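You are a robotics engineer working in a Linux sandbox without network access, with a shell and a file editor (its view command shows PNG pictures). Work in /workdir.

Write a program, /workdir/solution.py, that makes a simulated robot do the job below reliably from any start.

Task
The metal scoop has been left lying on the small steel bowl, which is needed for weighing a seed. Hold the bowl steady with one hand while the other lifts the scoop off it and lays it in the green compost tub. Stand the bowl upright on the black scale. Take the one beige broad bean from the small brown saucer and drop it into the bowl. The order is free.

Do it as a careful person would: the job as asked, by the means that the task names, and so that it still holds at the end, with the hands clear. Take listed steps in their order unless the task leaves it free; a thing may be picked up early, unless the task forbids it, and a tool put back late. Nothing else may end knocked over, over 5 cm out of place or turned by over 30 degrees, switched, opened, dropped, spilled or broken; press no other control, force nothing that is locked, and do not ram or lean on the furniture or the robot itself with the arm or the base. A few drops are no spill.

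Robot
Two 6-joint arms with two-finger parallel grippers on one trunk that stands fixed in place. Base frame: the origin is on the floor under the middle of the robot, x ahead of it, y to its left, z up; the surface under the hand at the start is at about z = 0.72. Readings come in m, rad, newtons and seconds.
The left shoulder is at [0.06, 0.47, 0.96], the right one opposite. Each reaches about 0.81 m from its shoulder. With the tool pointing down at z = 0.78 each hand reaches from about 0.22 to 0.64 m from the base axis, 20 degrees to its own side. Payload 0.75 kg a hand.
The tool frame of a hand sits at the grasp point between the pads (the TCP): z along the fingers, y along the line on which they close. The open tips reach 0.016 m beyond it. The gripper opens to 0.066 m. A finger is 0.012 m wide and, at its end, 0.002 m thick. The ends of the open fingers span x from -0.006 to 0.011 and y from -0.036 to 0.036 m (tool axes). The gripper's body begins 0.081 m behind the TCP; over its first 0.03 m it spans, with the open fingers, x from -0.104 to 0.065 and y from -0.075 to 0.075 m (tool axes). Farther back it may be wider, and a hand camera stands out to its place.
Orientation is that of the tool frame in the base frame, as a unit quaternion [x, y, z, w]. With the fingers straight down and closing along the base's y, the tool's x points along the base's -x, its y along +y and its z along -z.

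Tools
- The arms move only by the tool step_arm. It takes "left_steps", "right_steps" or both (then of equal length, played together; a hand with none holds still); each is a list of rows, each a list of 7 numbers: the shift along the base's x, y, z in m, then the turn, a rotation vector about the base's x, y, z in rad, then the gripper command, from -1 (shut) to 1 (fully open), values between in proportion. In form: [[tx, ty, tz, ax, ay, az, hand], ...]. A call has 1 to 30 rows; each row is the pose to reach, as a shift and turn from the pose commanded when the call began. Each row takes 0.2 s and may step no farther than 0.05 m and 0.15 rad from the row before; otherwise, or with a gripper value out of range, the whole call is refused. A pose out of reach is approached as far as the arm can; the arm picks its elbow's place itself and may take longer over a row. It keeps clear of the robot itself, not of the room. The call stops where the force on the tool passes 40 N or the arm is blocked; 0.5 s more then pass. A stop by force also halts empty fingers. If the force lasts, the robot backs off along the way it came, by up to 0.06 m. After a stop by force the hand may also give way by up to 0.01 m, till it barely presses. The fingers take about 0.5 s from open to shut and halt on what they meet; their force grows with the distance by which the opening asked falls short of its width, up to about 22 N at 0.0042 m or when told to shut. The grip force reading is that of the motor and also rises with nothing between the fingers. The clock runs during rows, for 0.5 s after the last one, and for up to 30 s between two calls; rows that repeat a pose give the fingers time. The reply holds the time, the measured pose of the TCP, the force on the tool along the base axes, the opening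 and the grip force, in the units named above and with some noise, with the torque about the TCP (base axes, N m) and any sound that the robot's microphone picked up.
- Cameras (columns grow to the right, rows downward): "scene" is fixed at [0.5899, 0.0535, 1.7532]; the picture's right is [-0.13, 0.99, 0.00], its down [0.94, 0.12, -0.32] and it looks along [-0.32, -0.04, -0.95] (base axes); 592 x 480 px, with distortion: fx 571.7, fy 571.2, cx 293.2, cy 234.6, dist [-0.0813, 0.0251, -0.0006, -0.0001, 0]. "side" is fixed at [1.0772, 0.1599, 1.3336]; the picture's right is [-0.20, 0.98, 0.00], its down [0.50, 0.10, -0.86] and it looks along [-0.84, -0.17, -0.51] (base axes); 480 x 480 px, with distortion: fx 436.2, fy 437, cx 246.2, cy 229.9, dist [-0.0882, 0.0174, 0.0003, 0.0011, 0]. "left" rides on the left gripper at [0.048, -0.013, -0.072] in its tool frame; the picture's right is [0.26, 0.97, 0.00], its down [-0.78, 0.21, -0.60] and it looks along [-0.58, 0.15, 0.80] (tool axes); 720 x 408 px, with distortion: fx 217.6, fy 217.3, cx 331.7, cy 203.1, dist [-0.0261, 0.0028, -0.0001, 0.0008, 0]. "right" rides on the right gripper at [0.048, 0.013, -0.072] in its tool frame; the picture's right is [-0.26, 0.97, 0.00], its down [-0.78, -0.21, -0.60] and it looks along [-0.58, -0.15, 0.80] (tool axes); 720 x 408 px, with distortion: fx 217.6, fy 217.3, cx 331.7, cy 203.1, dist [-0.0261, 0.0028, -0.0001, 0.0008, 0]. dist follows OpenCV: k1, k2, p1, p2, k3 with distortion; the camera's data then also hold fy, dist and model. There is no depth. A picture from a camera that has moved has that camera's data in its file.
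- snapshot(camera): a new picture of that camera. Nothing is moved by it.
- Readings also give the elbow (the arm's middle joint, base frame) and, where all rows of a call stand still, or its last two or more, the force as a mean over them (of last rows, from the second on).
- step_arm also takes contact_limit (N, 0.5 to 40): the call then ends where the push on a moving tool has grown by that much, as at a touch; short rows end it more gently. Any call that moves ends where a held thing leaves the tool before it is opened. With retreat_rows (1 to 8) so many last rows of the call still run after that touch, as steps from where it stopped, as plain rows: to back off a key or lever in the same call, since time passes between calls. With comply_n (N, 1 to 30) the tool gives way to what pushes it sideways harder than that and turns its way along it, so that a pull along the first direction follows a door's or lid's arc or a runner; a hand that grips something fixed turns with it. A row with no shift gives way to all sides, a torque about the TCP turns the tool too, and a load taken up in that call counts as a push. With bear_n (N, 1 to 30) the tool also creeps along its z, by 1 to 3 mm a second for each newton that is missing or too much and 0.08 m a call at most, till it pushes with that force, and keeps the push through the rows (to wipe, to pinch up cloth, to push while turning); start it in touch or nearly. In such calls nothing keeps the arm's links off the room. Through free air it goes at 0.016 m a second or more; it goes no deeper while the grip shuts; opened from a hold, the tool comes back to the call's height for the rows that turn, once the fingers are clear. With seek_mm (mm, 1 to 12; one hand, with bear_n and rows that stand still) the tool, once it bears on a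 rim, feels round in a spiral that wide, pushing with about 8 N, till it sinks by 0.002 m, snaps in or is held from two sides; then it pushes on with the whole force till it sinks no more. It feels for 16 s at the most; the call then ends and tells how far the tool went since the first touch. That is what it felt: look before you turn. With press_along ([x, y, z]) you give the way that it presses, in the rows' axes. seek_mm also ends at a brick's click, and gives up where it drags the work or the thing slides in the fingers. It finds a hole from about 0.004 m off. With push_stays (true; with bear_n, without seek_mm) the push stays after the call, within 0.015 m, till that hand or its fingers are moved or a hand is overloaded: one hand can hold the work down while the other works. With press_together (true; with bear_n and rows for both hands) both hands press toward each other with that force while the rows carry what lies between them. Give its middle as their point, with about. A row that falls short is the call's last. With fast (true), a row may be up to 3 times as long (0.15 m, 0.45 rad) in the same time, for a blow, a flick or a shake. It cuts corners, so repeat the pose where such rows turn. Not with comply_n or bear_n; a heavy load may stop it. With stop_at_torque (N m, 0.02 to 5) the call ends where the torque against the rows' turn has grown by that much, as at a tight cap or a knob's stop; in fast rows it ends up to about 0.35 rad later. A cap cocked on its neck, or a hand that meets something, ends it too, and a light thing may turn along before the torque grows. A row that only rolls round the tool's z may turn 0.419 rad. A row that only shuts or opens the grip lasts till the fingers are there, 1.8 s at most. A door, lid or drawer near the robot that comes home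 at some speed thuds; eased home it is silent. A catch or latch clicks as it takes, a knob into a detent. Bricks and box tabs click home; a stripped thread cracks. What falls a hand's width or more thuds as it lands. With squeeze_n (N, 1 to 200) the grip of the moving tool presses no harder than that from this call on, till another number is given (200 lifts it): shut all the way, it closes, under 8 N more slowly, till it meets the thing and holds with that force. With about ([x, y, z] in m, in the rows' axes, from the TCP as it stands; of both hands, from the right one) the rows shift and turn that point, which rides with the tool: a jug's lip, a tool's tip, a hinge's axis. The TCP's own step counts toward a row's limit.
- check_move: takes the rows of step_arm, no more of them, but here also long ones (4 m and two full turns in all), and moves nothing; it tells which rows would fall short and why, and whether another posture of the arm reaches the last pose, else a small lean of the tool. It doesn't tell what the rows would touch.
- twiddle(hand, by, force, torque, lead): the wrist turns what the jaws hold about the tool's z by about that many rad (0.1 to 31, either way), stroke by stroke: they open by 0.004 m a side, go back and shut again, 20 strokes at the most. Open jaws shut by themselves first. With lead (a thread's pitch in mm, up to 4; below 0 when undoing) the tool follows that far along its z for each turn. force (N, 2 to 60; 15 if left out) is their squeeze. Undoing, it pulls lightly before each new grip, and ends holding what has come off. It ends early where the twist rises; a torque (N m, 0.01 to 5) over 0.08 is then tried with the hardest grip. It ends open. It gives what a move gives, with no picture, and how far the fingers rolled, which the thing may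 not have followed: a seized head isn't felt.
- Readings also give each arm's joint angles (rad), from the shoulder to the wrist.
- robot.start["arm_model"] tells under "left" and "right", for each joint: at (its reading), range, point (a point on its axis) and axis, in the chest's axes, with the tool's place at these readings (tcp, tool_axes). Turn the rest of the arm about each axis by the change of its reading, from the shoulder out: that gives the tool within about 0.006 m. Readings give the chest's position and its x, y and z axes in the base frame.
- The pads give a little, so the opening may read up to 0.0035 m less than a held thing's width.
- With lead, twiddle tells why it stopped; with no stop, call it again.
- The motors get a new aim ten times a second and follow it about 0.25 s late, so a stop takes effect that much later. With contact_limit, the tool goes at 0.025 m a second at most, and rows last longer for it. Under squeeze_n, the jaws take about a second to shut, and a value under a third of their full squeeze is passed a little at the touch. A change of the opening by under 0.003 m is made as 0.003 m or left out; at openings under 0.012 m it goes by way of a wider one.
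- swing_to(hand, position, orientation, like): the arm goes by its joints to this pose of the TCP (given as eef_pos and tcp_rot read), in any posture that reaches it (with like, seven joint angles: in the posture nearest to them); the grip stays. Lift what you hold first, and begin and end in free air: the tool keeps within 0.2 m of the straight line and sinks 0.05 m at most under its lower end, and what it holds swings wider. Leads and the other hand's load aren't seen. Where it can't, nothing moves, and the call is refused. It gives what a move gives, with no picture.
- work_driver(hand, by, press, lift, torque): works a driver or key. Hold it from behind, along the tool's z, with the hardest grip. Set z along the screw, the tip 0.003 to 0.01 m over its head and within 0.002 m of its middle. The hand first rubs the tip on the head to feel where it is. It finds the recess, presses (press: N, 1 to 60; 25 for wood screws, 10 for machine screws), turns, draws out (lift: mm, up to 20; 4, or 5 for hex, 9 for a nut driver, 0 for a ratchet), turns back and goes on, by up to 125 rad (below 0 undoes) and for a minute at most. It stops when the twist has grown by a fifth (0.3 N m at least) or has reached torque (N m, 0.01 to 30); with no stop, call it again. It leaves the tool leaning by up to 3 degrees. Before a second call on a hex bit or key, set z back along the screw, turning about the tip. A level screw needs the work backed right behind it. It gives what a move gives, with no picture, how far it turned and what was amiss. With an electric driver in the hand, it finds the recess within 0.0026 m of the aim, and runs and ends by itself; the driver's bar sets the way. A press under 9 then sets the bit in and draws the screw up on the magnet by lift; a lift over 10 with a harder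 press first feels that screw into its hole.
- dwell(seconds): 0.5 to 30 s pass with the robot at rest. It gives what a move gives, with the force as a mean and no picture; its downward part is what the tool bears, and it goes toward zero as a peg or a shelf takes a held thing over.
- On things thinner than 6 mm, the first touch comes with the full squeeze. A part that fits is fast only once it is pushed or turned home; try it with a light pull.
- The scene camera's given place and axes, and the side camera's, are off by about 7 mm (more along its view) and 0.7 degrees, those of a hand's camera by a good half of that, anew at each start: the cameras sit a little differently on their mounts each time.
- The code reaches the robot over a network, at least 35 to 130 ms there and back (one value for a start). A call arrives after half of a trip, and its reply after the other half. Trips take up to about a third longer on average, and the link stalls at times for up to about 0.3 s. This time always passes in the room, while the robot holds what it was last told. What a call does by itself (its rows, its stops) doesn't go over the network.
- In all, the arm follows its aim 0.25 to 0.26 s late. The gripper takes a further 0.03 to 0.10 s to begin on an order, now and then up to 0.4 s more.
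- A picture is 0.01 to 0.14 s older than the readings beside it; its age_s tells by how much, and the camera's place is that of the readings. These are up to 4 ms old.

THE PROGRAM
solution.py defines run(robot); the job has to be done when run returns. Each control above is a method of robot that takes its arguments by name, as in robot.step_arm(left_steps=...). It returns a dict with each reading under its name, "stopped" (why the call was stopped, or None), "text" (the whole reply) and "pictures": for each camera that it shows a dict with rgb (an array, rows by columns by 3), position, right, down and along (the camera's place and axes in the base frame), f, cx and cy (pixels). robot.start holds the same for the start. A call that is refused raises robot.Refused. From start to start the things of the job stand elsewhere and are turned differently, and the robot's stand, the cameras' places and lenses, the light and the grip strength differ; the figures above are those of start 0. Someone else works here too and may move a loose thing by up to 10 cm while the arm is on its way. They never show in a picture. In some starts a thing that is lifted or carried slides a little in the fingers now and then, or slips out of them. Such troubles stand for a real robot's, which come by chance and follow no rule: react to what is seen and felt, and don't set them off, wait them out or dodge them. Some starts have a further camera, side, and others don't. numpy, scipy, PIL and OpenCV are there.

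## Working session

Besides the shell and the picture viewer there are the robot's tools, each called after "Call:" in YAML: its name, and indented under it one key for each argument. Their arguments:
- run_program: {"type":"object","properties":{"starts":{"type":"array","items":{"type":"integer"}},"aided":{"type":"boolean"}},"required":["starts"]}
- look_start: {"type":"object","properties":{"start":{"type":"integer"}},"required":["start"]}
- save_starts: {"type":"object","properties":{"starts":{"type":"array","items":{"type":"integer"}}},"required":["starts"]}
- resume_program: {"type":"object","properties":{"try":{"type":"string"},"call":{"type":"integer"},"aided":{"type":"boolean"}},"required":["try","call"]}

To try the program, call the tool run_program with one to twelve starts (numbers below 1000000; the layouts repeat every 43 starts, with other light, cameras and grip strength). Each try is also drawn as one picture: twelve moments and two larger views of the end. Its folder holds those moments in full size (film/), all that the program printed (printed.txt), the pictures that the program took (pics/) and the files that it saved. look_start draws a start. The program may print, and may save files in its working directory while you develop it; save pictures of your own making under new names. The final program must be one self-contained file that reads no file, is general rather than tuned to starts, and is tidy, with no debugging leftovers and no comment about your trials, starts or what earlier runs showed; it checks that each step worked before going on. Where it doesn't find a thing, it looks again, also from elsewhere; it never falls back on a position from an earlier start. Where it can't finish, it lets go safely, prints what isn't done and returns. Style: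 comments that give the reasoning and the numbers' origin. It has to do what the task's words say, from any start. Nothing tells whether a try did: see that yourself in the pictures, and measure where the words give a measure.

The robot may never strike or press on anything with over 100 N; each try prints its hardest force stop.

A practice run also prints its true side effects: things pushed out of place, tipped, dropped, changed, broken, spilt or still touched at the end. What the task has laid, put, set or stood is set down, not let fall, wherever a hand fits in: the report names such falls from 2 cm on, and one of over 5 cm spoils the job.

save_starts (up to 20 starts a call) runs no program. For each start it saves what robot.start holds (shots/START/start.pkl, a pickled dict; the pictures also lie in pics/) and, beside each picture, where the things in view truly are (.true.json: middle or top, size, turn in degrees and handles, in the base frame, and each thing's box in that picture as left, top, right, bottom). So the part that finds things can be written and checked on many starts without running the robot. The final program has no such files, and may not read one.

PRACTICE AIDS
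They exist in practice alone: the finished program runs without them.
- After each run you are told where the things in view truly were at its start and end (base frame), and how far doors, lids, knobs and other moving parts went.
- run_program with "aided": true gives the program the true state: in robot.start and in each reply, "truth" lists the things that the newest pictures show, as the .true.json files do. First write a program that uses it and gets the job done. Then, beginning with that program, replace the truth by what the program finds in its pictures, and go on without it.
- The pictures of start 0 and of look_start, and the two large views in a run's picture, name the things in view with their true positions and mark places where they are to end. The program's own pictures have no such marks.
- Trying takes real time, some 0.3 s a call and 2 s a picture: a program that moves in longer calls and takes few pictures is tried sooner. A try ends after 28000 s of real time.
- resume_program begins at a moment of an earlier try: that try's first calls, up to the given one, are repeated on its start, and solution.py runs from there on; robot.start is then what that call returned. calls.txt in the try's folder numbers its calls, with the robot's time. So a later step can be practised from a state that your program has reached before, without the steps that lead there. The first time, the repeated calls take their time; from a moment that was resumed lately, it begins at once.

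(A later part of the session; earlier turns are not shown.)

View /tmp/v.png

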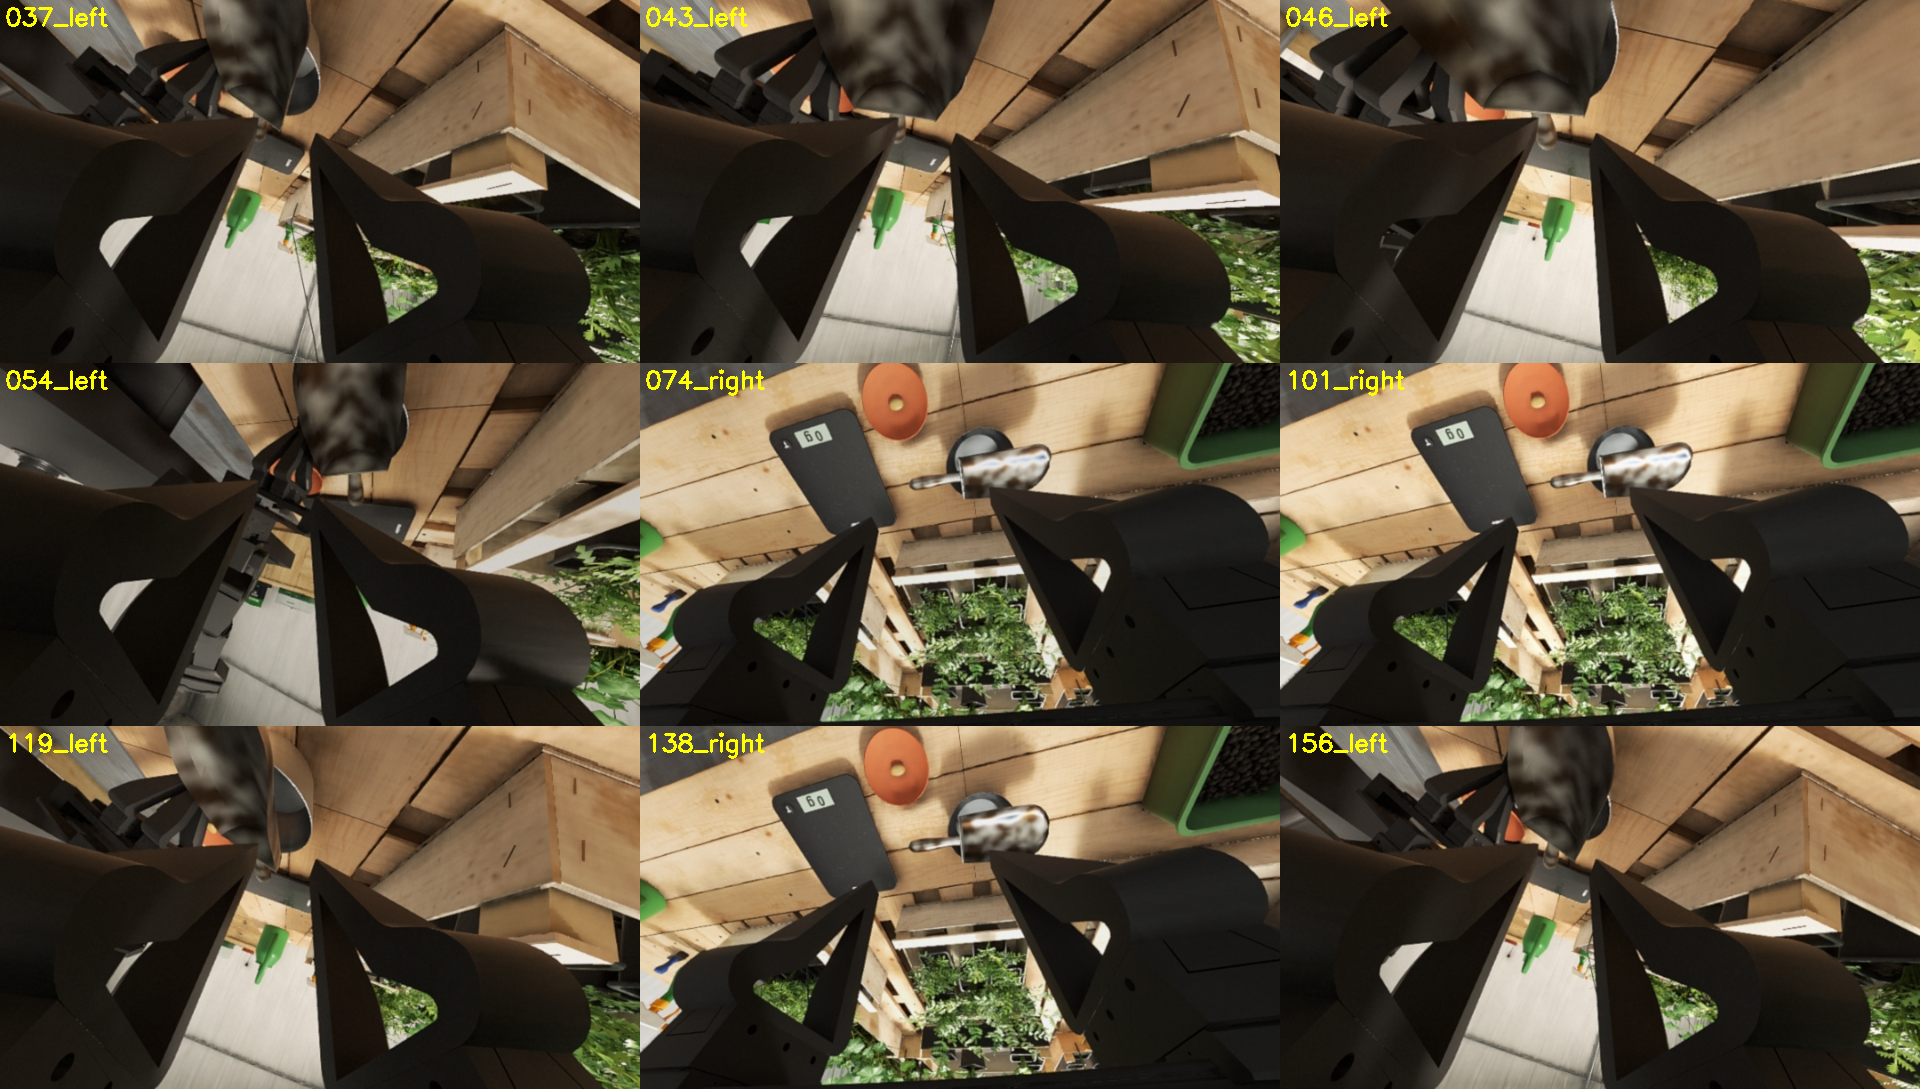

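```bash
cd /workdir && cat src/b_arm.py src/e_hand.py
```

```text
# ---------------------------------------------------------------- moving an arm

OPEN = 0.066                            # widest opening of the fingers
TIPS = np.array([0.0034, 0.0, 0.016])   # the middle of the fingertips, in the tool's axes
JOINTS = [0, 1, 3, 4, 5, 6]             # the third of the seven listed joints is fixed


class Arm:
    """One arm, moved along straight lines with its joints' friction made up for.

    A moving joint trails its command: at the shoulder by 1 to 2 cm at the fingertips. The
    lag has four parts: a constant, the sag under the arm's weight, the friction, and the
    friction that this weight adds. Each joint is commanded ahead of its path by that lag,
    and the four parts are learnt from every move (a Kalman filter for each joint).
    """

    # The parts (rad, and rad per metre of lever) from waist to wrist, as to-and-fro
    # moves measure them, and how far they may be off.
    LAG = np.array([[0, 0, 0.002, 0], [0, 0, 0.005, 0.035], [0, 0, 0.001, 0.03],
                    [0, 0, 0.001, 0.03], [0, 0, 0.002, 0.03], [0, 0, 0.002, 0]], float)
    LAG_DOUBT = np.array([0.02, 0.03, 0.002, 0.008])

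    def __init__(self, robot, side):
        self.robot, self.side = robot, side
        start = robot.start
        model = start["arm_model"][side]
        chest, axes = np.array(start["chest position"]), np.array(start["chest axes"])
        self.rest = np.array(model["at"])[JOINTS]
        self.limits = np.array(model["range"])[JOINTS]
        self.points = chest + np.array(model["point"])[JOINTS] @ axes
        self.axes = unit(np.array(model["axis"])[JOINTS] @ axes)
        self.rest_p = chest + np.array(model["tcp"]) @ axes
        self.rest_R = Rotation.from_matrix((np.array(model["tool_axes"]) @ axes).T).as_matrix()
        self.shoulder = self.points[1]
        self.sense(start)
        self.aim = self.pose                # the pose last commanded
        self.opening = OPEN
        self.way = np.zeros(6)              # the way that each joint last turned
        self.lag = self.LAG.copy()
        self.doubt = np.array([np.diag(self.LAG_DOUBT ** 2)] * 6)

    def sense(self, reply):
        def reading(name):
            return np.array(reply[f"{self.side}_{name}"], float)
        self.pose = Place(reading("eef_pos"), Rotation.from_quat(reading("tcp_rot")).as_matrix())
        self.gap, self.elbow = float(reading("finger_gap")), reading("elbow")
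        # The joint readings are coarser than the tool's, so they only seed the angles.
        seed = reading("joint angles")[JOINTS]
        self.q = self.inverse(self.pose, seed, margin=-1.0)
        if self.q is None:
            self.q = seed

    def forward(self, q):
        """The tool's pose and the Jacobian at these joint angles."""
        R, shift = np.eye(3), np.zeros(3)
        axes, points = [], []
        for axis, point, step in zip(self.axes, self.points, turn(self.axes * (q - self.rest)[:, None])):
            axes.append(R @ axis)
            points.append(R @ point + shift)
            shift = shift + R @ (point - step @ point)
            R = R @ step
        p = R @ self.rest_p + shift
        return Place(p, R @ self.rest_R), np.hstack([np.cross(axes, p - np.array(points)), axes]).T

    def inverse(self, pose, seed, margin=0.06):
        """The joint angles near `seed` for a pose, or None if it is not `margin` (rad) within their range."""
        q = np.array(seed)
        for _ in range(40):
            at, jacobian = self.forward(q)
            miss = np.r_[pose.p - at.p, rotvec(pose.R @ at.R.T)]
            if np.abs(miss).max() < 2e-5:
                inside = (q > self.limits[:, 0] + margin) & (q < self.limits[:, 1] - margin)
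                return q if inside.all() else None
            step = jacobian.T @ np.linalg.solve(jacobian @ jacobian.T + 1e-6 * np.eye(6), miss)
            q += step / max(1.0, np.abs(step).max() / 0.3)
        return None

    def line(self, pose, speed=0.15, q=None):
        """Joint angles, row by row, along the straight line to a pose; None if it has a gap.

        The line starts and ends slowly, since a joint that arrives fast coasts on.
        """
        q = self.q if q is None else q
        start = self.forward(q)[0]
        shift, swing = pose.p - start.p, rotvec(pose.R @ start.R.T)
        # The peak speed is 1.5 times the mean, 0.5 rad/s for a turn, and a row lasts 0.2 s.
        seconds = 1.5 * max(np.linalg.norm(shift) / speed, np.linalg.norm(swing) / 0.5)
        path = []
        for share in (1 - np.cos(np.linspace(0, np.pi, int(seconds / 0.2) + 3)[1:])) / 2:
            before, q = q, self.inverse(Place(start.p + shift * share, turn(swing * share) @ start.R), q)
            if q is None or np.abs(q - before).max() > 0.6:    # a leap like that is the wrist flipping over
                return None
            path.append(q)
        return path

    def lag_terms(self, q):
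        """What the lag's four parts are multiplied by. The weight acts 12 cm behind the TCP."""
        pose, jacobian = self.forward(q)
        lever = jacobian[2] - np.cross(jacobian[3:].T, 0.12 * pose.R[:, 2])[:, 2]
        return np.column_stack([np.ones(6), lever, self.way, self.way * np.abs(lever)])

    def command_for(self, q):
        return self.forward(q + (self.lag_terms(q) * self.lag).sum(1))[0]

    def play(self, path, learn=True):
        """Follow a path of joint angles."""
        poses, start, peak = [self.aim], self.q, self.q
        for q in path:
            # A joint changes its way only for more than 1 mrad: half a millimetre at most.
            turns = (np.abs(q - peak) > 0.001) & ((q - peak) * self.way <= 0)
            self.way = np.where(turns, np.sign(q - peak), self.way)
            peak = np.where((q - peak) * self.way > 0, q, peak)
            last, pose = poses[-1], self.command_for(q)
            shift, swing = pose.p - last.p, rotvec(pose.R @ last.R.T)
            # A row may step by 0.05 m and 0.15 rad, and a call has 30 rows.
            rows = int(max(np.linalg.norm(shift) / 0.048, np.linalg.norm(swing) / 0.145)) + 1
            poses += [Place(last.p + shift * k / rows, turn(swing * k / rows) @ last.R) for k in range(1, rows + 1)]
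        poses = poses[1:] + [poses[-1]]
        for first in range(0, len(poses), 30):
            self.send(poses[first:first + 30])
        # The constant drifts by about 8 mrad for each radian that the arm travels.
        self.doubt[:, 0, 0] += (0.008 * np.linalg.norm(self.q - start)) ** 2 + 0.0005 ** 2
        if learn:
            terms = self.lag_terms(path[-1])
            LEARN(self, path[-1], terms)
            spread = np.einsum("jab,jb->ja", self.doubt, terms)
            gain = spread / ((spread * terms).sum(1, keepdims=True) + 0.001 ** 2)
            self.lag += gain * (path[-1] - self.q)[:, None]
            self.doubt -= gain[:, :, None] * spread[:, None, :]

    def rows(self, poses):
        """Poses as the argument of step_arm and check_move."""
        hand = 2 * self.opening / OPEN - 1
        steps = [np.r_[pose.p - self.aim.p, rotvec(pose.R @ self.aim.R.T), hand].tolist() for pose in poses]
        return {f"{self.side}_steps": steps}

    def send(self, poses, **options):
        """Command these poses as they are, and take the new readings."""
        reply = self.robot.step_arm(**self.rows(poses), **options)
        self.sense(reply)
        self.aim = poses[-1]
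        TEXT(self, reply)
        # Friction and sag leave the tool 3 cm off its command at most. Beyond that, or after
        # a stop, the robot has given up the command and holds the pose that it got to.
        if reply["stopped"] or np.linalg.norm(self.aim.p - self.pose.p) > 0.06:
            self.aim = self.pose
            self.doubt[:, 0, 0] += 0.02 ** 2
            raise Trouble(f"the {self.side} arm was stopped: {reply['stopped'] or 'it fell short'}")

    def clear_at(self, poses):
        """Whether the arm gets through these poses without meeting the robot itself."""
        return "fall short" not in self.robot.check_move(**self.rows(poses))["text"]

    def go(self, pose, speed=0.15, learn=True):
        """Go straight to a pose. A move that is short or may touch something says nothing of the lag."""
        path = self.line(pose, speed)
        if path is None:
            raise Trouble(f"the {self.side} hand does not reach {np.round(pose.p, 2)}")
        self.play(path, learn)
        MOVE(self, pose)

    def feel(self, pose, way, distance, step, give):
        """Go on from a pose in short steps. Returns whether something held the hand back.

        The arm is soft, about 2 N a millimetre, and its force reading is mostly friction.
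        So a touch shows best as the tool falling behind: by `give` within two steps, or by
        twice that in all. In free air it loses 2 mm in two steps at the most.
        """
        lags = [max((pose.p - self.pose.p) @ way, 0.0)] * 2
        for depth in np.linspace(0, distance, int(distance / step + 0.5) + 1)[1:]:
            q = self.inverse(pose.moved(way * depth), self.q)
            if q is None:
                raise Trouble(f"the {self.side} hand is at the end of its reach")
            self.play([q], learn=False)
            lags.append((pose.p - self.pose.p) @ way + depth)
            LOWER(self, depth, lags[-1])
            pressed = lags[-1] - max(lags[-3], 0.0)
            if pressed > give or lags[-1] - max(min(lags), 0.0) > 2 * give:
                # Take the push off again, all but a millimetre.
                self.send([self.aim.moved(-way * max(pressed - 0.001, 0.0))] * 2)
                return True
        return False

    def lower(self, pose, distance):
        """Go down from a pose until something bears the hand, with 6 N or so. Returns whether anything did."""
        return self.feel(pose, -UP, distance, 0.002, 0.0028)

    def rest_a_while(self):
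        """Hold still, for fresh readings."""
        self.send([self.aim])

    def grip(self, opening, squeeze=200):
        """Set the fingers and give them the 1.2 s that they may need; 200 N lifts the limit on the squeeze."""
        self.opening = opening
        self.send([self.aim] * 6, squeeze_n=squeeze)


# ---------------------------------------------------------------- a hand with its camera

LOOKING = leaning(0, 0, 180)    # straight down with the camera behind, so that it looks ahead
SIDEWAYS = leaning(0, 0, -90)   # with the camera on the right, which keeps the gripper's long side off the deck
REACH = 0.575                   # shoulder to wrist, 3 cm short of a straight arm: there the force reading runs away
EMPTY = 0.0004                  # shut on nothing the gap reads 0, on sheet steel 0.8 mm or more
ROOMY_X = 0.256                 # from here on the gripper clears the deck with its fingertips on the bench
CLEAR = 0.89                    # with the TCP this high, the hand passes over tub and crates


class Hand(Arm):
    """An arm with the camera on its gripper.

    The hand truly lies up to 2 cm and 6 degrees off its reading, and the camera some
    millimetres off its given place. So the camera's place is found from the fingertips in
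    its pictures, and the hand is only ever aimed by what its own camera has seen nearby.
    """

    def __init__(self, robot, side):
        super().__init__(robot, side)
        self.sign = 1 if side == "left" else -1
        self.shift, self.records = np.zeros(3), []      # the camera's error, in the tool's axes
        self.tip = np.zeros(2)                          # how far the reading is tipped (rad)
        self.load, self.hold = None, None               # the held shape and its place in the hand
        self.taken = None                               # the pose in which it was taken
        self.calibrate(robot.start["pictures"][side])

    def calibrate(self, picture):
        """Fit the camera's place to the outline of the fingers' ends in the last pictures.

        The black fingers show only against the bench, so several backgrounds are needed.
        """
        view = View(picture)
        view.eye, view.axes = self.pose.inverse().of(view.eye), view.axes @ self.pose.R
        spots, normals = [], []
        for side in (1, -1):
            corners = finger(FINGER_END, self.gap, side)
            for a, b, count in zip(corners, corners[1:], (10, 6, 12)):
                spots.append(a + (b - a) * np.linspace(0.12, 0.88, count)[:, None])
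                normals.append(side * np.cross(unit(spots[-1] - view.eye), unit(b - a)))
        spots = np.vstack(spots)
        pixel = unit(np.vstack(normals)) * np.linalg.norm(spots - view.eye, axis=1, keepdims=True) / view.focus[0]
        self.records = self.records[-7:] + [(view, spots, pixel)]

        def score(shifts):
            total = 0.0
            for (view, spots, pixel), grey in zip(self.records, greys):
                inside, outside = (view.sample(grey, spots + way * offset * pixel - shifts[:, None]) for way in (-1, 1))
                total = total + np.tanh((outside - inside) / (inside + outside + 30) * 3).mean(1)
            return total / len(greys)

        # From coarse to fine: a camera sits about 4 mm off its given place, and 16 mm at the worst.
        shift = np.zeros(3)
        for offset, spread, count in ((8.0, 0.007, 600), (3.0, 0.002, 200), (1.2, 0.0007, 120)):
            greys = [cv2.GaussianBlur(view.rgb.mean(2, np.float32), (0, 0), 0.55 * offset)
                     for view, _, _ in self.records]
            shift = search(score, shift, [spread] * 3, 6, count)
        # The search may catch on a shadow's edge, so the old place stands unless it is bettered.
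        self.shift = max((shift, self.shift), key=lambda shift: score(shift[None])[0])
        CALIB(self, score)

    def fingers(self):
        """The fingers' convex parts in the base frame."""
        return [self.pose.of(finger(part, self.gap, side)) for part in FINGER_PARTS for side in (1, -1)]

    def carried(self):
        """The load's convex parts, with 4 mm for the doubt in its hold."""
        parts = self.load.parts if self.load else []
        return [padded((self.pose @ self.hold).of(corners), 0.004) for corners, _ in parts]

    def bulk(self):
        """Convex parts that enclose the whole arm, as others see it; its links are 8 cm thick."""
        wrist = self.pose.back(0.2).p
        links = [padded([wrist, self.elbow], 0.06), padded([self.elbow, self.shoulder], 0.06)]
        return self.fingers() + [padded(self.pose.of(part), 0.01) for part in HAND_PARTS] + links + self.carried()

    def look(self, past_load=True):
        """A new picture, with the fingers and, if need be, the load left out."""
        picture = self.robot.snapshot(camera=self.side)["pictures"][self.side]
        if self.gap > 0.012 and not self.load:      # the fingers' inner edges show only with a gap between them
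            self.calibrate(picture)
        view = View(picture)
        view.eye = view.eye + self.pose.R @ self.shift
        view.pivot, view.tip, view.tip_doubt = self.pose.p, self.tip, 0.06      # rad: half the largest error
        view.hide(self.fingers() + [view.as_seen(DECK, self.tip)] + (self.carried() if past_load else []))
        LOOK(self, picture, view)
        return view

    def look_over(self, point):
        """A picture from 30 cm above the bench; the point lies 5 cm ahead, where the fingers leave it free."""
        self.withdraw()
        self.opening = OPEN
        self.go(self.nearest(Place([point[0] - 0.05, point[1], 1.02], LOOKING)), 0.2)
        return self.look()

    def hover(self, point):
        """Go to 12 cm over a point for a closer look, but keep the open fingers off the deck."""
        self.withdraw()
        self.opening = OPEN
        self.go(self.nearest(self.as_read(Place([max(point[0], ROOMY_X), point[1], point[2] + 0.12], SIDEWAYS))))

    def enter(self, pose):
        """Feel along the fingers up to a pose. Returns whether they met something, with 8 N or so, on the way."""
        distance = (pose.p - self.pose.p) @ pose.R[:, 2]
        return self.feel(pose.back(distance), pose.R[:, 2], distance, 0.005, 0.004)

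    def take(self, shape, hold, squeeze=200):
        """Shut the fingers on a thing whose place in the hand is to be `hold`."""
        STEP('at ' + shape.name, self)
        self.grip(0, squeeze)
        if self.gap < EMPTY:
            raise Trouble(f"the fingers shut beside the {shape.name}")
        self.load, self.hold, self.taken = shape, hold, self.pose
        STEP('held ' + shape.name, self)

    def check_grip(self):
        if self.gap < EMPTY:
            raise Trouble(f"the {self.load.name} is not between the fingers")

    def check_hold(self):
        """Measure how the load sits in the fingers; it may have slid or swung about them."""
        # A bowl may hang 9 degrees (0.15 rad) askew; its turn about its own axis does not show.
        doubt = np.array([0.02, 0.02, 0.008, 0.15, 0.15, 0.01])
        view = self.look(past_load=False)
        found = view.fit_slanted(self.load, self.true_pose() @ self.hold, doubt, (6.0, 3.0, 1.5))
        FOUND(self.load, found)
        if found.quality > self.load.sure:
            self.hold = self.true_pose().inverse() @ found

    def release(self, opening):
        """Open the fingers on a load that has got to its place."""
        self.check_grip()
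        self.load = None
        self.grip(opening)

    def let_go(self):
        """Set a load down where it was taken from or, failing that, right where it is; then park."""
        if self.load:
            if np.linalg.norm(self.pose.p - self.taken.p) > 0.015:
                try:
                    self.carry(self.nearest(self.taken.moved(UP * 0.1)))
                    self.go(self.taken.moved(UP * 0.012), 0.06)
                except Trouble as trouble:
                    print(f"let_go: {trouble}")
                self.lower(self.pose, self.pose.p[2] - BENCH)
            self.load = None
            self.grip(self.gap + 0.017)
        self.park()

    def as_read(self, pose):
        """What the readings are to be when the hand truly has this pose."""
        return Place(pose.p, turn([*self.tip, 0]) @ pose.R)

    def true_pose(self):
        """The reading without its tip."""
        return Place(self.pose.p, turn([*-self.tip, 0]) @ self.pose.R)

    def overreach(self, pose):
        """By how much a pose lies beyond easy reach; the wrist is 20 cm behind the TCP."""
        return np.linalg.norm(pose.back(0.2).p - self.shoulder) - REACH

    def first_fit(self, postures, pose_for):
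        """The first of these postures whose pose is in easy reach from 12 cm off, and 6 mm clear of the deck."""
        for posture in postures:
            pose = self.as_read(pose_for(posture))
            there = self.overreach(pose) < 0 and self.line(pose.back(0.12))
            path = there and self.line(pose, q=there[-1])
            nearer = pose.moved([-0.006, 0, 0])
            # A wrist that is straighter than 0.25 rad has to spin for every small step.
            if path and path[-1][4] > 0.25 and self.clear_at([nearer.back(0.12), nearer]):
                return posture
        raise Trouble(f"the {self.side} hand finds no posture for {np.round(pose.p, 2)}")

    def nearest(self, pose):
        """The pose, drawn toward the shoulder until the arm gets there."""
        inward = unit((self.shoulder - pose.p) * [1, 1, 0])
        for distance in np.arange(0, 0.4, 0.02):
            near = pose.moved(inward * distance)
            if self.overreach(near) < 0.005 and self.line(near):
                return near
        raise Trouble(f"the {self.side} hand does not get near {np.round(pose.p, 2)}")

    def carry(self, pose):
        """Take the load to a pose: up first, then across, and only then turned and down."""
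        load, goal = self.pose @ self.hold, pose @ self.hold
        rise = UP * max(goal.p[2] - load.p[2], 0.0)
        across = (goal.p - load.p) * [1, 1, 0]
        if rise[2] > 0.01:
            self.go(self.pose.moved(rise), 0.08)
        if np.linalg.norm(across) > 0.1 and self.line(self.pose.moved(across / 2)):
            self.go(self.pose.moved(across / 2), 0.12)
            STEP('midway ' + self.load.name, self)
        self.go(pose, 0.1)
        self.check_grip()

    def withdraw(self):
        """Out along the fingers and up, to above everything on the bench."""
        if self.pose.p[2] < CLEAR - 0.01:
            self.go(self.pose.back(0.04), 0.06)
            self.go(self.nearest(self.pose.moved(UP * max(CLEAR - self.pose.p[2], 0.0))))

    def park(self):
        """To the hand's own side, out of the other arm's and the fixed cameras' way."""
        self.withdraw()
        self.opening = OPEN
        rest = Place([0.29, 0.35 * self.sign, 1.05], LOOKING)
        if np.linalg.norm(rest.p - self.pose.p) > 0.03:
            self.go(rest, 0.25)
```

```bash
cd /workdir && cat build.sh src/z_debug.py src/z_faults.py && cat dev/lib.py && cat src/d_view.py && sh build.sh
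```

```text
cd /workdir && cat src/a_head.py src/b_arm.py src/c_shapes.py src/d_view.py src/e_hand.py src/f_job.py src/z_debug.py src/z_tubs.py src/z_faults.py > solution.py && python -c "import ast;ast.parse(open('solution.py').read())" && wc solution.py


import pickle, time
np.set_printoptions(precision=1, suppress=True, linewidth=220)
LOG, LAST, TRUE, LEARNT, JOB, OUT = [], {}, {}, [], [], []
_print = print
FAULT = []
def say(*a):
    OUT.append(' '.join(str(x) for x in a))
def _truth(reply):
    t = reply.get('truth')
    if t: TRUE.update({x['name']: x for x in (t['things'] if isinstance(t, dict) else t)})
def BEGIN(job):
    JOB.append(job); robot = job.robot; snap = robot.snapshot; _truth(robot.start)
    t = TRUE.get('compost tub')
    if t: FAULT.extend(FAULTS.get(min(TUBS, key=lambda s: np.linalg.norm(np.array(TUBS[s]) - t['centre'])), []))
    LAST.update({k: v for k, v in robot.start.items() if k not in ('pictures', 'text', 'truth')})
    class R:
        def __getattr__(s, k): return getattr(robot, k)
        def snapshot(s, camera):
            r = snap(camera=camera); _truth(r); LAST['t'] = r.get('t', LAST['t']); return r
    job.robot = job.left.robot = job.right.robot = R()
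def END(job):
    for l in LOG: l['pic'] = dict(l['pic'], rgb=cv2.imencode('.png', l['pic']['rgb'])[1])
    pickle.dump(dict(log=LOG, learnt=LEARNT), open('log.pkl', 'wb'))
    open('out.txt', 'w').write('\n'.join(OUT) + '\n')
def TEXT(arm, reply):
    LAST.update({k: v for k, v in reply.items() if k not in ('pictures', 'text', 'truth')})
    extra = [l for l in reply['text'].split('\n') if not l.startswith(('left', 'right', 'chest', 't:'))]
    if extra or reply['stopped']: say('   TEXT', reply['stopped'], extra)
def LEARN(arm, q, terms):
    LEARNT.append(dict(side=arm.side, q=q, got=arm.q.copy(), terms=terms, lag=(terms * arm.lag).sum(1) + q - arm.q, model=arm.lag.copy(), stops=arm.doubt[:, 0, 0].copy()))
def MOVE(arm, pose):
    say(f"  {arm.side[0]} t={LAST['t']:.0f} to", pose.p * 1000, 'err', (arm.pose.p - pose.p) * 1000, 'deg', np.degrees(rotvec(arm.pose.R @ pose.R.T)), 'way', arm.way.astype(int), 'q', np.round(arm.q, 2).tolist(), 'Fz', LAST[arm.side + '_force'][2], 'gap', round(arm.gap * 1000, 1))
def LOWER(arm, depth, behind):
    OUT[-1] += ('' if OUT[-1].endswith('N') else '\n    feel') + f" {depth*1000:.0f}:{behind*1000:.1f}/{LAST[arm.side + '_force'][2]:.0f}N"
def CALIB(hand, score):
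    hand.cq = score(hand.shift[None])[0]
def LOOK(hand, picture, view, tag='look'):
    e = dict(tag=tag, cam=hand if isinstance(hand, str) else hand.side, pic=picture, read=dict(LAST), truth=dict(TRUE), fits=[],
             state=dict(eye=view.eye, pivot=view.pivot, tip=view.tip, tip_doubt=view.tip_doubt, seen=np.packbits(view.seen > .5)))
    if not isinstance(hand, str): e.update(hold=hand.hold and (hand.hold.p, hand.hold.R), shift=hand.shift, pose=(hand.pose.p, hand.pose.R))
    LOG.append(e)
    say(f" [{len(LOG)-1}] {tag} {e['cam']}" + ('' if isinstance(hand, str) else f" shift {hand.shift*1000} cq {hand.cq:.2f}"))
NAMES = {'bowl with the scoop': 'weighing dish', 'bowl': 'weighing dish', 'scoop': 'compost scoop', 'scale': 'seed scale', 'tub': 'compost tub', 'saucer': 'bean saucer', 'bean': 'broad bean seed'}
def FOUND(shape, f):
    name = ([k for k, v in globals().items() if v is shape] + ['STACK'])[0]
    LOG[-1]['fits'].append(dict(shape=name, p=f.p, R=f.R, tip=f.tip, quality=f.quality, sight=f.sight))
    t = TRUE.get(NAMES[shape.name]); o = ''
    if t: o = f"off {(f.p - [*t['centre'][:2], t['foot_top_z'][0]]) * 1000} trueyaw {t['yaw']}"
    say(f"     {name} {f.p*1000} yaw {f.yaw:.0f} tip {np.degrees(f.tip)} q {f.quality:.2f} s {f.sight:.2f} {o}")
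def STEP(tag, hand):
    for f in list(FAULT):
        if f[0] == tag:
            FAULT.remove(f); say('FAULT', f); _print('FAULT', f)
            if f[1] == 'raise': raise Trouble('injected miss')
            if f[1] == 'drop':
                if len(f) > 2: hand.go(hand.pose.moved(np.array(f[2])))
                hand.grip(hand.gap + 0.03); hand.grip(0); raise Trouble('injected slip')
            else:
                job = JOB[0]; P = job.places[f[1]]; mv = lambda P: Place(P.p + [*f[2][:2], 0], about_z(f[2][2]) @ P.R); job.places[f[1]] = mv(P)
                if f[1] == 'tub': job.tub_marks = {c: m and mv(m) for c, m in job.tub_marks.items()}
    if not TRUE: return say(' STEP', tag, 'gap', hand.gap)
    picture = hand.robot.snapshot(camera=hand.side)['pictures'][hand.side]
    view = View(picture); view.eye = view.eye + hand.pose.R @ hand.shift; view.pivot, view.tip, view.tip_doubt = hand.pose.p, hand.tip, 0.06; view.hide(hand.fingers())
    LOOK(hand, picture, view, tag); o = f'     gap {hand.gap*1000:.1f}'
    for n in ('weighing dish', 'compost scoop', 'broad bean seed'):
        t = TRUE[n]; o += f" | {n.split()[1]} {np.array(t['centre'])*1000} y{t['yaw']:.0f} t{t['tilt']}"
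    if hand.load:
        pl = hand.pose @ hand.hold; o += f" | thought {pl.p*1000} y{pl.yaw:.0f} pitch {np.degrees(np.arcsin((turn([*-hand.tip,0])@pl.R)[2,0])):.0f}"
    say(o)
def MISS(m): say('   miss', np.array(m) * (1 if isinstance(m, tuple) else 1000))
def TROUBLE(job, t):
    say('TROUBLE', t); job.overview('scene'); LOG[-1]['tag'] = 'trouble'
    if TRUE: say('     ' + ' | '.join(f"{n.split()[1]} {np.array(TRUE[n]['centre'])*1000} y{TRUE[n]['yaw']:.0f} t{TRUE[n]['tilt']}" for n in dict.fromkeys(NAMES.values()) if n in TRUE))
FAULTS = {}
import pickle,sys,cv2,numpy as np,glob,time,types,os
sys.path.insert(0,'/workdir')
from mont import mont
for f in ('a_head','b_arm','c_shapes','d_view','e_hand','f_job'): exec(compile(open(f'/workdir/src/{f}.py').read(),f,'exec'))
np.set_printoptions(precision=1,suppress=True,linewidth=200)
def load(run):
    D=pickle.load(open(sorted(glob.glob(f'/workdir/runs/{run}/log.pkl'))[-1],'rb'))
    return D['log']
def view_of(l):
    pic=dict(l['pic'],rgb=cv2.imdecode(l['pic']['rgb'],1)); v=View(pic); s=l['state']
    v.eye,v.pivot,v.tip,v.tip_doubt=s['eye'],s['pivot'],s['tip'],s['tip_doubt']; v.seen=np.unpackbits(s['seen'])[:v.seen.size].reshape(v.seen.shape).astype(np.float32)
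    return v
def fits_of(l):
    R=[]
    for f in l['fits']:
        s=Sighting(f['p'],f['R'],f['tip'],0,np.zeros(1),np.zeros(1)); s.quality,s.sight=f['quality'],f['sight']; R.append((globals().get(f['shape'],SCOOP),s))
    return R
def draw(v,fits,zoom=1,crop=None):
    im=v.rgb[...,::-1].copy(); im=255*(im/255)**.8; im[...,0]=np.maximum(im[...,0],(1-v.seen)*90)
    im=cv2.resize(im.astype(np.uint8),None,fx=zoom,fy=zoom,interpolation=cv2.INTER_AREA if zoom<1 else cv2.INTER_CUBIC); allp=[]
    for sh,pl in fits:
        tip=getattr(pl,'tip',np.zeros(2)); P=Place(v.as_seen(pl.p,tip),turn([*tip,0])@pl.R)
        pts,sg=v.probes(sh,P,0.0); uv=(v.pixels(P.of(pts[:len(sg)]))+.5)*zoom-.5; allp.append(uv)
        for q in uv:
            if abs(q).max()<5000: cv2.circle(im,tuple(np.round(q*8).astype(int)),7,(0,255,255),-1,cv2.LINE_AA,3)
    if crop:
        c=np.median(np.vstack(allp),0) if allp else np.array(im.shape[1::-1])/2; x0=int(np.clip(c[0]-crop[0]/2,0,max(0,im.shape[1]-crop[0]))); y0=int(np.clip(c[1]-crop[1]/2,0,max(0,im.shape[0]-crop[1])))
        im=im[y0:y0+crop[1],x0:x0+crop[0]]
    return im

# ---------------------------------------------------------------- seeing

# The steps, in pixels, by which a large outline is fitted: from far off and from nearby.
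LADDERS = [(12.0, 6.0, 3.0, 1.5), (6.0, 3.0, 1.5)]
# A loose thing may have been moved by 10 cm, and two views differ by some 3 cm.
MOVED = 0.13


def ramp(value, low, high):
    return np.clip((value - low) / (high - low), 0.0, 1.0)


def search(score, start, spread, rounds, count):
    """Climb a rough score: draw many tries and move the cloud to the best eighth."""
    draws = np.random.default_rng(0)
    mean, cloud = np.array(start, float), np.diag(np.square(spread))
    for _ in range(rounds):
        tries = draws.multivariate_normal(mean, cloud, count)
        tries[0] = mean
        best = tries[np.argsort(-score(tries))[:count // 8]] - mean
        mean, cloud = mean + best.mean(0), 0.3 * cloud + 0.7 * best.T @ best / len(best)
    return mean


def silhouette(points, eye):
    """The closed outline of a convex part as seen from `eye`, and the outward normals
    of the planes through the eye and its edges."""
    rays = unit(points - eye)
    mid = unit(rays.max(0) + rays.min(0))
    flat = rays @ tool_frame(mid, np.roll(mid, 1) + [0.3, -0.7, 0.1])
    order = cv2.convexHull((flat[:, :2] / flat[:, 2:].clip(0.02) * 1e4).astype(np.float32), returnPoints=False)
    ring = points[np.append(order, order[0])]
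    normals = unit(np.cross(ring[:-1] - eye, ring[1:] - eye))
    return ring, normals * -np.sign(normals @ unit(rays.mean(0)))[:, None]


def behind(normals, rays):
    return (rays @ normals.T < 0).all(-1)


def merit(fit, sight, doubt):
    """The score of each try.

    A hidden probe counts as a middling one, so that nothing is gained by hiding. `doubt`, the
    squared distance from what was expected, weighs little: it only settles what the picture leaves open.
    """
    return (fit * sight + 0.3 * (1 - sight)).mean(1) - 0.015 * doubt


class Sighting(Place):
    """A thing's place as fitted to a picture, with the camera's tip that goes with it.

    `quality` is how well the outline's visible share, `sight`, fits the picture.
    """

    def __init__(self, p, R, tip, score, fit, sight):
        super().__init__(p, R)
        self.tip, self.score = tip, score
        self.quality, self.sight = (fit * sight).sum() / (sight.sum() + 1), sight.mean()


class View:
    """A picture with its camera, and what each pixel's colour speaks for."""

    def __init__(self, picture):
        self.rgb = picture["rgb"]
        self.eye = np.array(picture["position"], float)
        self.axes = Rotation.from_matrix([picture["right"], picture["down"], picture["along"]]).as_matrix()
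        self.focus = np.array([picture["f"], picture.get("fy", picture["f"])])
        self.centre = np.array([picture["cx"], picture["cy"]])
        self.bend = picture.get("dist", [0.0, 0.0])[:2]     # the other terms make under 0.5 px
        self.seen = np.ones(self.rgb.shape[:2], np.float32)
        # The point about which the camera may be tipped, by how much it is thought to be
        # (rad, about x and y), and how far that and its height may be off. A fixed camera's
        # given place is good to about 12 mm along its view; its tip is left to the hand cameras.
        self.pivot, self.tip, self.tip_doubt, self.height_doubt = self.eye, np.zeros(2), 0.002, 0.012
        self.blurred = {}

    @cached_property
    def colours(self):
        """Each colour class from 0 to 1, and lightness, judged against the bench's wood.

        The wood fills much of any picture and takes the same colour cast as the rest.
        In logarithms of colour ratios, steel is 0.3 or more bluer than it, the tub 0.2
        greener, the saucer 0.35 redder and the bean 0.03 to 0.09 yellower.
        """
        rgb = cv2.GaussianBlur(self.rgb.astype(np.float32), (0, 0), 0.7)
        r, g, b = np.log(rgb + 15).transpose(2, 0, 1)
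        blue, green = b - r, g - r
        wood = (rgb[..., 0] > 90) & (rgb[..., 0] < 245) & (blue < -0.2) & (green < -0.03) & (green > 0.6 * blue)
        # With next to no wood in sight, its tone in white light has to do.
        tone = [np.median(v[wood]) for v in (blue, green, g)] if wood.mean() > 0.01 else [-0.45, -0.19, 5.0]
        blue, green, light = blue - tone[0], green - tone[1], g - tone[2]
        # Where red is burnt out, wood looks pale and the saucer shows only by its lack of green.
        burnt = ramp(rgb[..., 0], 238, 252) * ramp(rgb[..., 0] - rgb[..., 2], 3, 15)
        leafy = ramp(green - 0.45 * blue, 0.08, 0.18) * (1 - burnt)
        red = np.maximum(ramp(-green, 0.15, 0.35) * ramp(0.45 * blue - green, 0.08, 0.2),
                         burnt * ramp(-green, 0.0, 0.12))
        # Steel that mirrors the bench is brown, but much darker than it.
        grey = np.maximum(ramp(blue, 0.08, 0.3), ramp(-light, 0.65, 1.0)) * (1 - leafy) * (1 - red) * (1 - burnt)
        beige = (1 - red) * ramp(-blue, -0.25, -0.1)
        yellow = ramp(green - 0.45 * blue, -0.015, 0.045) * ramp(light, -1.0, -0.6) * ramp(-blue, -0.2, -0.05)
        # Steel is lighter than compost and the scale, which are grey too, and white where it glints.
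        steel = np.maximum(grey * ramp(light, -1.75, -1.25), ramp(np.float32(self.rgb.min(2)), 205, 235))
        return {"grey": grey, "steel": steel, "green": leafy, "red": red, "beige": beige, "yellow": yellow,
                "light": 1.5 * light}

    def pixels(self, points):
        """Column and row of points in the base frame, with the lens's distortion."""
        local = (points - self.eye) @ self.axes.T
        flat = local[..., :2] / local[..., 2:].clip(1e-4)
        r2 = (flat ** 2).sum(-1, keepdims=True).clip(0, 6)
        return flat * (1 + self.bend[0] * r2 + self.bend[1] * r2 ** 2) * self.focus + self.centre

    def sample(self, image, points):
        at = self.pixels(points).clip(-9, 2000).astype(np.float32)
        return cv2.remap(image, at[..., 0], at[..., 1], cv2.INTER_LINEAR)

    def hide(self, parts):
        """Leave out what lies behind these convex parts (points in the base frame)."""
        height, width = self.seen.shape
        grid = np.dstack(np.meshgrid(np.arange(0.5, width, 2), np.arange(0.5, height, 2)))
        flat = bent = (grid - self.centre) / self.focus
        for _ in range(4):
            r2 = (flat ** 2).sum(-1, keepdims=True)
            flat = bent / (1 + self.bend[0] * r2 + self.bend[1] * r2 ** 2)
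        rays = np.dstack([flat, np.ones(flat.shape[:2])]) @ self.axes
        hidden = np.any([behind(silhouette(part, self.eye)[1], rays) for part in parts], axis=0)
        self.seen *= 1 - cv2.dilate(cv2.resize(hidden.astype(np.float32), (width, height)), np.ones((5, 5)))
        self.blurred = {}

    def layers(self, colours, blur):
        """Red, green, blue, the seen share and the classes of these colours, blurred."""
        key = (*colours, blur)
        if key not in self.blurred:
            stack = np.dstack([self.rgb, self.seen] + [self.colours[colour] for colour in colours])
            self.blurred[key] = cv2.GaussianBlur(stack.astype(np.float32), (0, 0), blur)
        return self.blurred[key]

    def as_seen(self, points, tip):
        """Where points seem to be if the camera is tipped by `tip` about its pivot."""
        return self.pivot + (points - self.pivot) @ turn([*tip, 0]).T

    def probes(self, shape, place, offset):
        """Pairs of points `offset` pixels inside and outside the outline, and each pair's layer."""
        eye = place.inverse().of(self.eye)
        points, normals, channels, covers = [], [], [], []
        for part in shape.parts:
            ring, planes = silhouette(part[0], eye)
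            rays = unit(ring - eye)
            run = np.r_[0, np.cumsum(np.linalg.norm(np.diff(rays, axis=0), axis=1))]
            at = np.arange(0, run[-1], min(shape.radius / np.linalg.norm(eye) / 16, 0.035))
            nearness = np.interp(at, run, 1 / np.linalg.norm(ring - eye, axis=1))
            spots = eye + np.column_stack([np.interp(at, run, rays[:, k]) for k in range(3)]) / nearness[:, None]
            free = np.ones(len(at), bool)
            for cover in covers:
                free &= behind(cover, spots - eye) == (part is shape.floor)
            points.append(spots[free])
            normals.append(planes[np.searchsorted(run, at, "right") - 1][free])
            channels.append(np.full(free.sum(), 4 + shape.colours.index(part[1])))
            covers.append(planes)
        points, normals = np.vstack(points), np.vstack(normals)
        step = normals * np.linalg.norm(points - eye, axis=1, keepdims=True) * offset / self.focus[0]
        return np.vstack([points - step, points + step]), np.concatenate(channels)

    def agreement(self, layers, points, channels):
        """For each probe: how well it fits (up to 1), and how far it is in sight.

        Half of the fit is an edge of any kind, and half the thing's colour lying on its inner side.
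        """
        inner, outer = np.split(self.sample(layers, points), 2, axis=-2)
        change = inner - outer
        level = (inner[..., :3].sum(-1) + outer[..., :3].sum(-1)) / 6
        contrast = np.linalg.norm(change[..., :3], axis=-1) / (level + 40)
        fit = 0.5 * contrast / (contrast + 0.25) + 0.5 * change[:, np.arange(len(channels)), channels].clip(-1, 1)
        return fit, ramp(np.minimum(inner[..., 3], outer[..., 3]), 0.6, 0.95)

    def refine(self, shape, place, offsets, anchor=None):
        """Fit a shape's outline to the picture, from coarse to fine, starting at `place`.

        Sought are the thing's place and turn and how the camera is tipped. The thing is
        expected at the height of `place`, give or take the camera's doubt, and within about
        2 cm and 5 degrees of `anchor`: that keeps a half-seen outline from sliding along itself.
        """
        state = np.r_[self.as_seen(place.p, self.tip), 0.0, self.tip]
        pixel = np.linalg.norm(place.p - self.eye) / self.focus[0]

        def poses(tries):
            tipped = turn(np.column_stack([tries[:, 4:], np.zeros(len(tries))]))
            level = self.pivot + np.einsum("nji,nj->ni", tipped, tries[:, :3] - self.pivot)
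            return level, tipped @ turn(tries[:, 3:4] * UP) @ place.R

        def score(tries):
            level, axes = poses(tries)
            fit, sight = self.agreement(layers, tries[:, None, :3] + points @ axes.transpose(0, 2, 1), channels)
            doubt = ((level[:, 2] - place.p[2]) / self.height_doubt) ** 2
            doubt += (((tries[:, 4:] - self.tip) / self.tip_doubt) ** 2).sum(1)
            if anchor is not None:
                doubt += (((level - anchor.p)[:, :2] / 0.02) ** 2).sum(1) + (tries[:, 3] / 0.08) ** 2
            return merit(fit, sight, doubt)

        for offset in offsets:
            layers = self.layers(shape.colours, 0.5 * offset)
            points, channels = self.probes(shape, Place(state[:3], poses(state[None])[1][0]), offset)
            # The tries spread about as far as the probes reach.
            slack = 1.3 * offset * pixel
            swing = slack / shape.radius
            spread = [slack, slack, min(2 * slack, self.height_doubt), swing if shape.period else 1e-6,
                      *[min(1.5 * swing, self.tip_doubt)] * 2]
            state = search(score, state, spread, 7, 160)
        level, axes = poses(state[None])
        fit, sight = self.agreement(layers, state[None, None, :3] + points @ axes.transpose(0, 2, 1), channels)
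        return Sighting(level[0], turn(state[3] * UP) @ place.R, state[4:], score(state[None])[0], fit, sight)

    def candidates(self, shape, near, reach, count=3, yaws=None):
        """Likely places within `reach` of `near`, at these turns or any: the shape's plan is
        slid and turned over the picture as it would look from straight above."""
        cell = min(0.004, shape.radius / 8)
        half, band = int(shape.radius / cell) + 5, 3
        steps = np.arange(-int(reach / cell) - half, int(reach / cell) + half + 1) * cell
        xs, ys = np.meshgrid(near[0] + steps, near[1] + steps)
        plane = self.as_seen(np.dstack([xs, ys, np.full(xs.shape, near[2] + shape.top)]), self.tip)
        layers = self.sample(self.layers([shape.colour], 1.0), plane)
        neutral = {"light": 0.0, "yellow": 0.2}.get(shape.colour, 0.5)     # what a hidden pixel counts as
        plan = ((layers[..., 4] - neutral) * layers[..., 3]).astype(np.float32)
        if yaws is None:
            yaws = np.arange(0, shape.period or 1, np.degrees(2.5 * cell / shape.radius))
        disc = cv2.getStructuringElement(cv2.MORPH_ELLIPSE, (2 * band + 1,) * 2)
        matches = []
        for yaw in yaws:
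            body = np.zeros((2 * half + 1,) * 2, np.uint8)
            for corners, colour in [shape.floor] if shape.top == BOWL_FLOOR else shape.parts:
                spots = (corners @ about_z(yaw).T)[:, :2] / cell + half
                cv2.fillConvexPoly(body, cv2.convexHull(np.round(spots * 8).astype(np.int32)), 1, shift=3)
            around = cv2.dilate(body, disc) - body
            if shape.hollow:
                around += cv2.erode(body, disc, iterations=4)
                body -= cv2.erode(body, disc)
            stencil = body / body.sum() - around / around.sum()
            matches.append(cv2.matchTemplate(plan, stencil.astype(np.float32), cv2.TM_CCORR))
        matches = np.array(matches)
        xs, ys = xs[half:-half, half:-half], ys[half:-half, half:-half]
        matches[:, (np.hypot(xs - near[0], ys - near[1]) > reach) | (xs < FREE_X[0]) | (xs > FREE_X[1])] = -9
        places = []
        for _ in range(count):
            k, i, j = np.unravel_index(matches.argmax(), matches.shape)
            places.append(Place([xs[i, j], ys[i, j], near[2]], about_z(yaws[k])))
            alike = np.abs(wrap(np.array(yaws) - yaws[k], shape.period or 360)) < 25
            matches[alike[:, None, None] & (np.hypot(xs - xs[i, j], ys - ys[i, j]) < 0.4 * shape.radius)] = -9
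        return places

    def best(self, shape, starts, anchor=None):
        """The best fit from these starts. A large outline is also tried from far off."""
        size = shape.radius * self.focus[0] / np.linalg.norm(starts[0].p - self.eye)
        ladders = LADDERS if size > 60 else [(3.0, 1.5)] if size > 12 else [(1.5, 1.0)]
        fits = [self.refine(shape, start, offsets, anchor) for start in starts for offsets in ladders]
        return max(fits, key=lambda fit: fit.score)

    def find(self, shape, guess, reach):
        """The best place for a shape within `reach` of a guess, at the guess's height."""
        starts = self.candidates(shape, guess.p, reach)
        tilt = about_z(-guess.yaw) @ guess.R
        tilted = [Place(start.p, start.R @ tilt) for start in starts]
        return self.best(shape, tilted + [guess, Place(starts[0].p, guess.R)])

    def track(self, shape, last, reach=MOVED):
        """The place of a thing that was seen before: near there, unless it fits clearly better within `reach`.

        Its old turn is tried before any other, since a lone corner in sight fits a turned thing
        nearly as well. A fit that has crept 2 cm out of reach has caught on something else.
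        """
        found = self.best(shape, [last], last)
        for yaws in ([last.yaw], None) if shape.period else (None,):
            other = self.best(shape, self.candidates(shape, last.p, reach, 2, yaws))
            if other.score > found.score + 0.03 and apart(other, last) < reach + 0.02:
                found = other
        return found

    def fit_slanted(self, shape, start, doubt, offsets):
        """Fit a thing that may lie at any slant, with the camera's tip taken as known.

        `doubt` is how far its place (three values) and its turn (three, rad) may be off `start`.
        """
        def places(tries):
            return start.p + tries[:, :3], turn(tries[:, 3:]) @ start.R

        def agreement(tries):
            p, R = places(tries)
            return self.agreement(layers, self.as_seen(p[:, None] + points @ R.transpose(0, 2, 1), self.tip), channels)

        def score(tries):
            return merit(*agreement(tries), ((tries / doubt) ** 2).sum(1))

        state = np.zeros(6)
        for offset in offsets:
            layers = self.layers(shape.colours, 0.5 * offset)
            (p,), (R,) = places(state[None])
            points, channels = self.probes(shape, Place(self.as_seen(p, self.tip), turn([*self.tip, 0]) @ R), offset)
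            slack = 1.3 * offset * np.linalg.norm(p - self.eye) / self.focus[0]
            spread = slack * np.array([1, 1, 2, 2, 2, 1]) / np.repeat([1, shape.radius], 3)
            state = search(score, state, np.minimum(spread, doubt), 7, 160)
        (p,), (R,) = places(state[None])
        return Sighting(p, R, self.tip, score(state[None])[0], *agreement(state[None]))

    def settle(self, tip, height_doubt):
        """Take this picture's tip as known from a larger thing in it, and its heights nearly so."""
        self.tip, self.tip_doubt, self.height_doubt = tip, 0.002, height_doubt
 1753 11312 90488 solution.py
```

Call:
run_program:
  starts: [9077]
  aided: true

```text
start 9077: the program ran to its end; ended at 255 s after 178 calls; force stops 0; side effects: none; picture: runs/042_start9077/film.png
truly, at the start (base frame, m): weighing dish middle [0.455, -0.05, 0.743], turned -90.0 degrees; compost scoop middle [0.455, -0.06, 0.778], turned -89.0 degrees; compost tub middle [0.358, 0.307, 0.765], turned -178.0 degrees; seed scale pan top [0.443, -0.3, 0.738], turned -90.0 degrees; broad bean seed middle [0.33, -0.15, 0.727], turned -90.0 degrees; bean saucer middle [0.33, -0.15, 0.73], turned -90.0 degrees; seed scale middle [0.425, -0.3, 0.729], turned -90.0 degrees; seed scale tare button middle [0.339, -0.355, 0.739], slid to -0.0 (shut 0.0, open 0.002); tansy leaves middle [0.674, -0.07, 0.842], turned to 0.3 degrees (shut 0.0, open 75.0); tansy leaves middle [0.715, -0.191, 0.844], turned to 0.1 degrees (shut 0.0, open 75.0); tansy leaves middle [0.716, -0.139, 0.831], turned to 0.0 degrees (shut 0.0, open 75.0); tansy leaves middle [0.69, -0.018, 0.844], turned to -0.0 degrees (shut 0.0, open 75.0); comfrey leaves middle [0.671,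 0.216, 0.861], turned to 0.0 degrees (shut 0.0, open 75.0); wire card holder middle [0.687, -0.38, 0.983], turned -90.0 degrees; comfrey leaves middle [0.666, 0.261, 0.871], turned to 0.2 degrees (shut 0.0, open 75.0); tansy plant middle [0.718, -0.169, 0.766], turned -86.0 degrees
truly, at the end (base frame, m): weighing dish middle [0.448, -0.295, 0.761], turned -134.0 degrees; compost scoop middle [0.359, 0.285, 0.762], turned -157.0 degrees; compost tub middle [0.358, 0.307, 0.765], turned -178.0 degrees; seed scale pan top [0.443, -0.3, 0.738], turned -90.0 degrees; broad bean seed middle [0.447, -0.298, 0.745], turned -81.0 degrees; seed scale tare button middle [0.339, -0.355, 0.739], slid to -0.0 (shut 0.0, open 0.002); seed scale middle [0.425, -0.3, 0.729], turned -90.0 degrees; bean saucer middle [0.334, -0.149, 0.73], turned -90.0 degrees; comfrey leaves middle [0.657, 0.36, 0.88], turned to 0.6 degrees (shut 0.0, open 75.0); wire card holder middle [0.687, -0.38, 0.983], turned -90.0 degrees; comfrey leaves middle [0.666, 0.261, 0.871], turned to 0.2 degrees (shut 0.0, open 75.0); comfrey leaves middle [0.691, 0.335, 0.872], turned to -0.3 degrees (shut 0.0, open 75.0); comfrey leaves middle [0.671, 0.216, 0.861], turned to 0.0 degrees (shut 0.0, open 75.0)
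truly, parts that move: seed scale tare button slides from 0 (shut) to 2 (open) mm: -0 at the start, -0 to -0 on the way, -0 at the end; tansy leaves turns from 0 (shut) to 75 (open) degrees: 0.3 at the start, -0 to 0.3 on the way, -0 at the end; tansy leaves turns from 0 (shut) to 75 (open) degrees: 0.1 at the start, 0 to 0.1 on the way, 0 at the end; comfrey leaves turns from 0 (shut) to 75 (open) degrees: 0 at the start, 0 to 0.2 on the way, 0 at the end; comfrey leaves turns from 0 (shut) to 75 (open) degrees: 0.6 at the start, 0 to 0.6 on the way, 0.6 at the end; comfrey leaves turns from 0 (shut) to 75 (open) degrees: 0.6 at the start, -0.3 to 0.6 on the way, -0.3 at the end; tagetes leaves turns from 0 (shut) to 75 (open) degrees: 0.1 at the start, 0.1 to 0.1 on the way, 0.1 at the end; tansy leaves turns from 0 (shut) to 75 (open) degrees: 0.3 at the start, 0.3 to 0.3 on the way, 0.3 at the end
Done.
```

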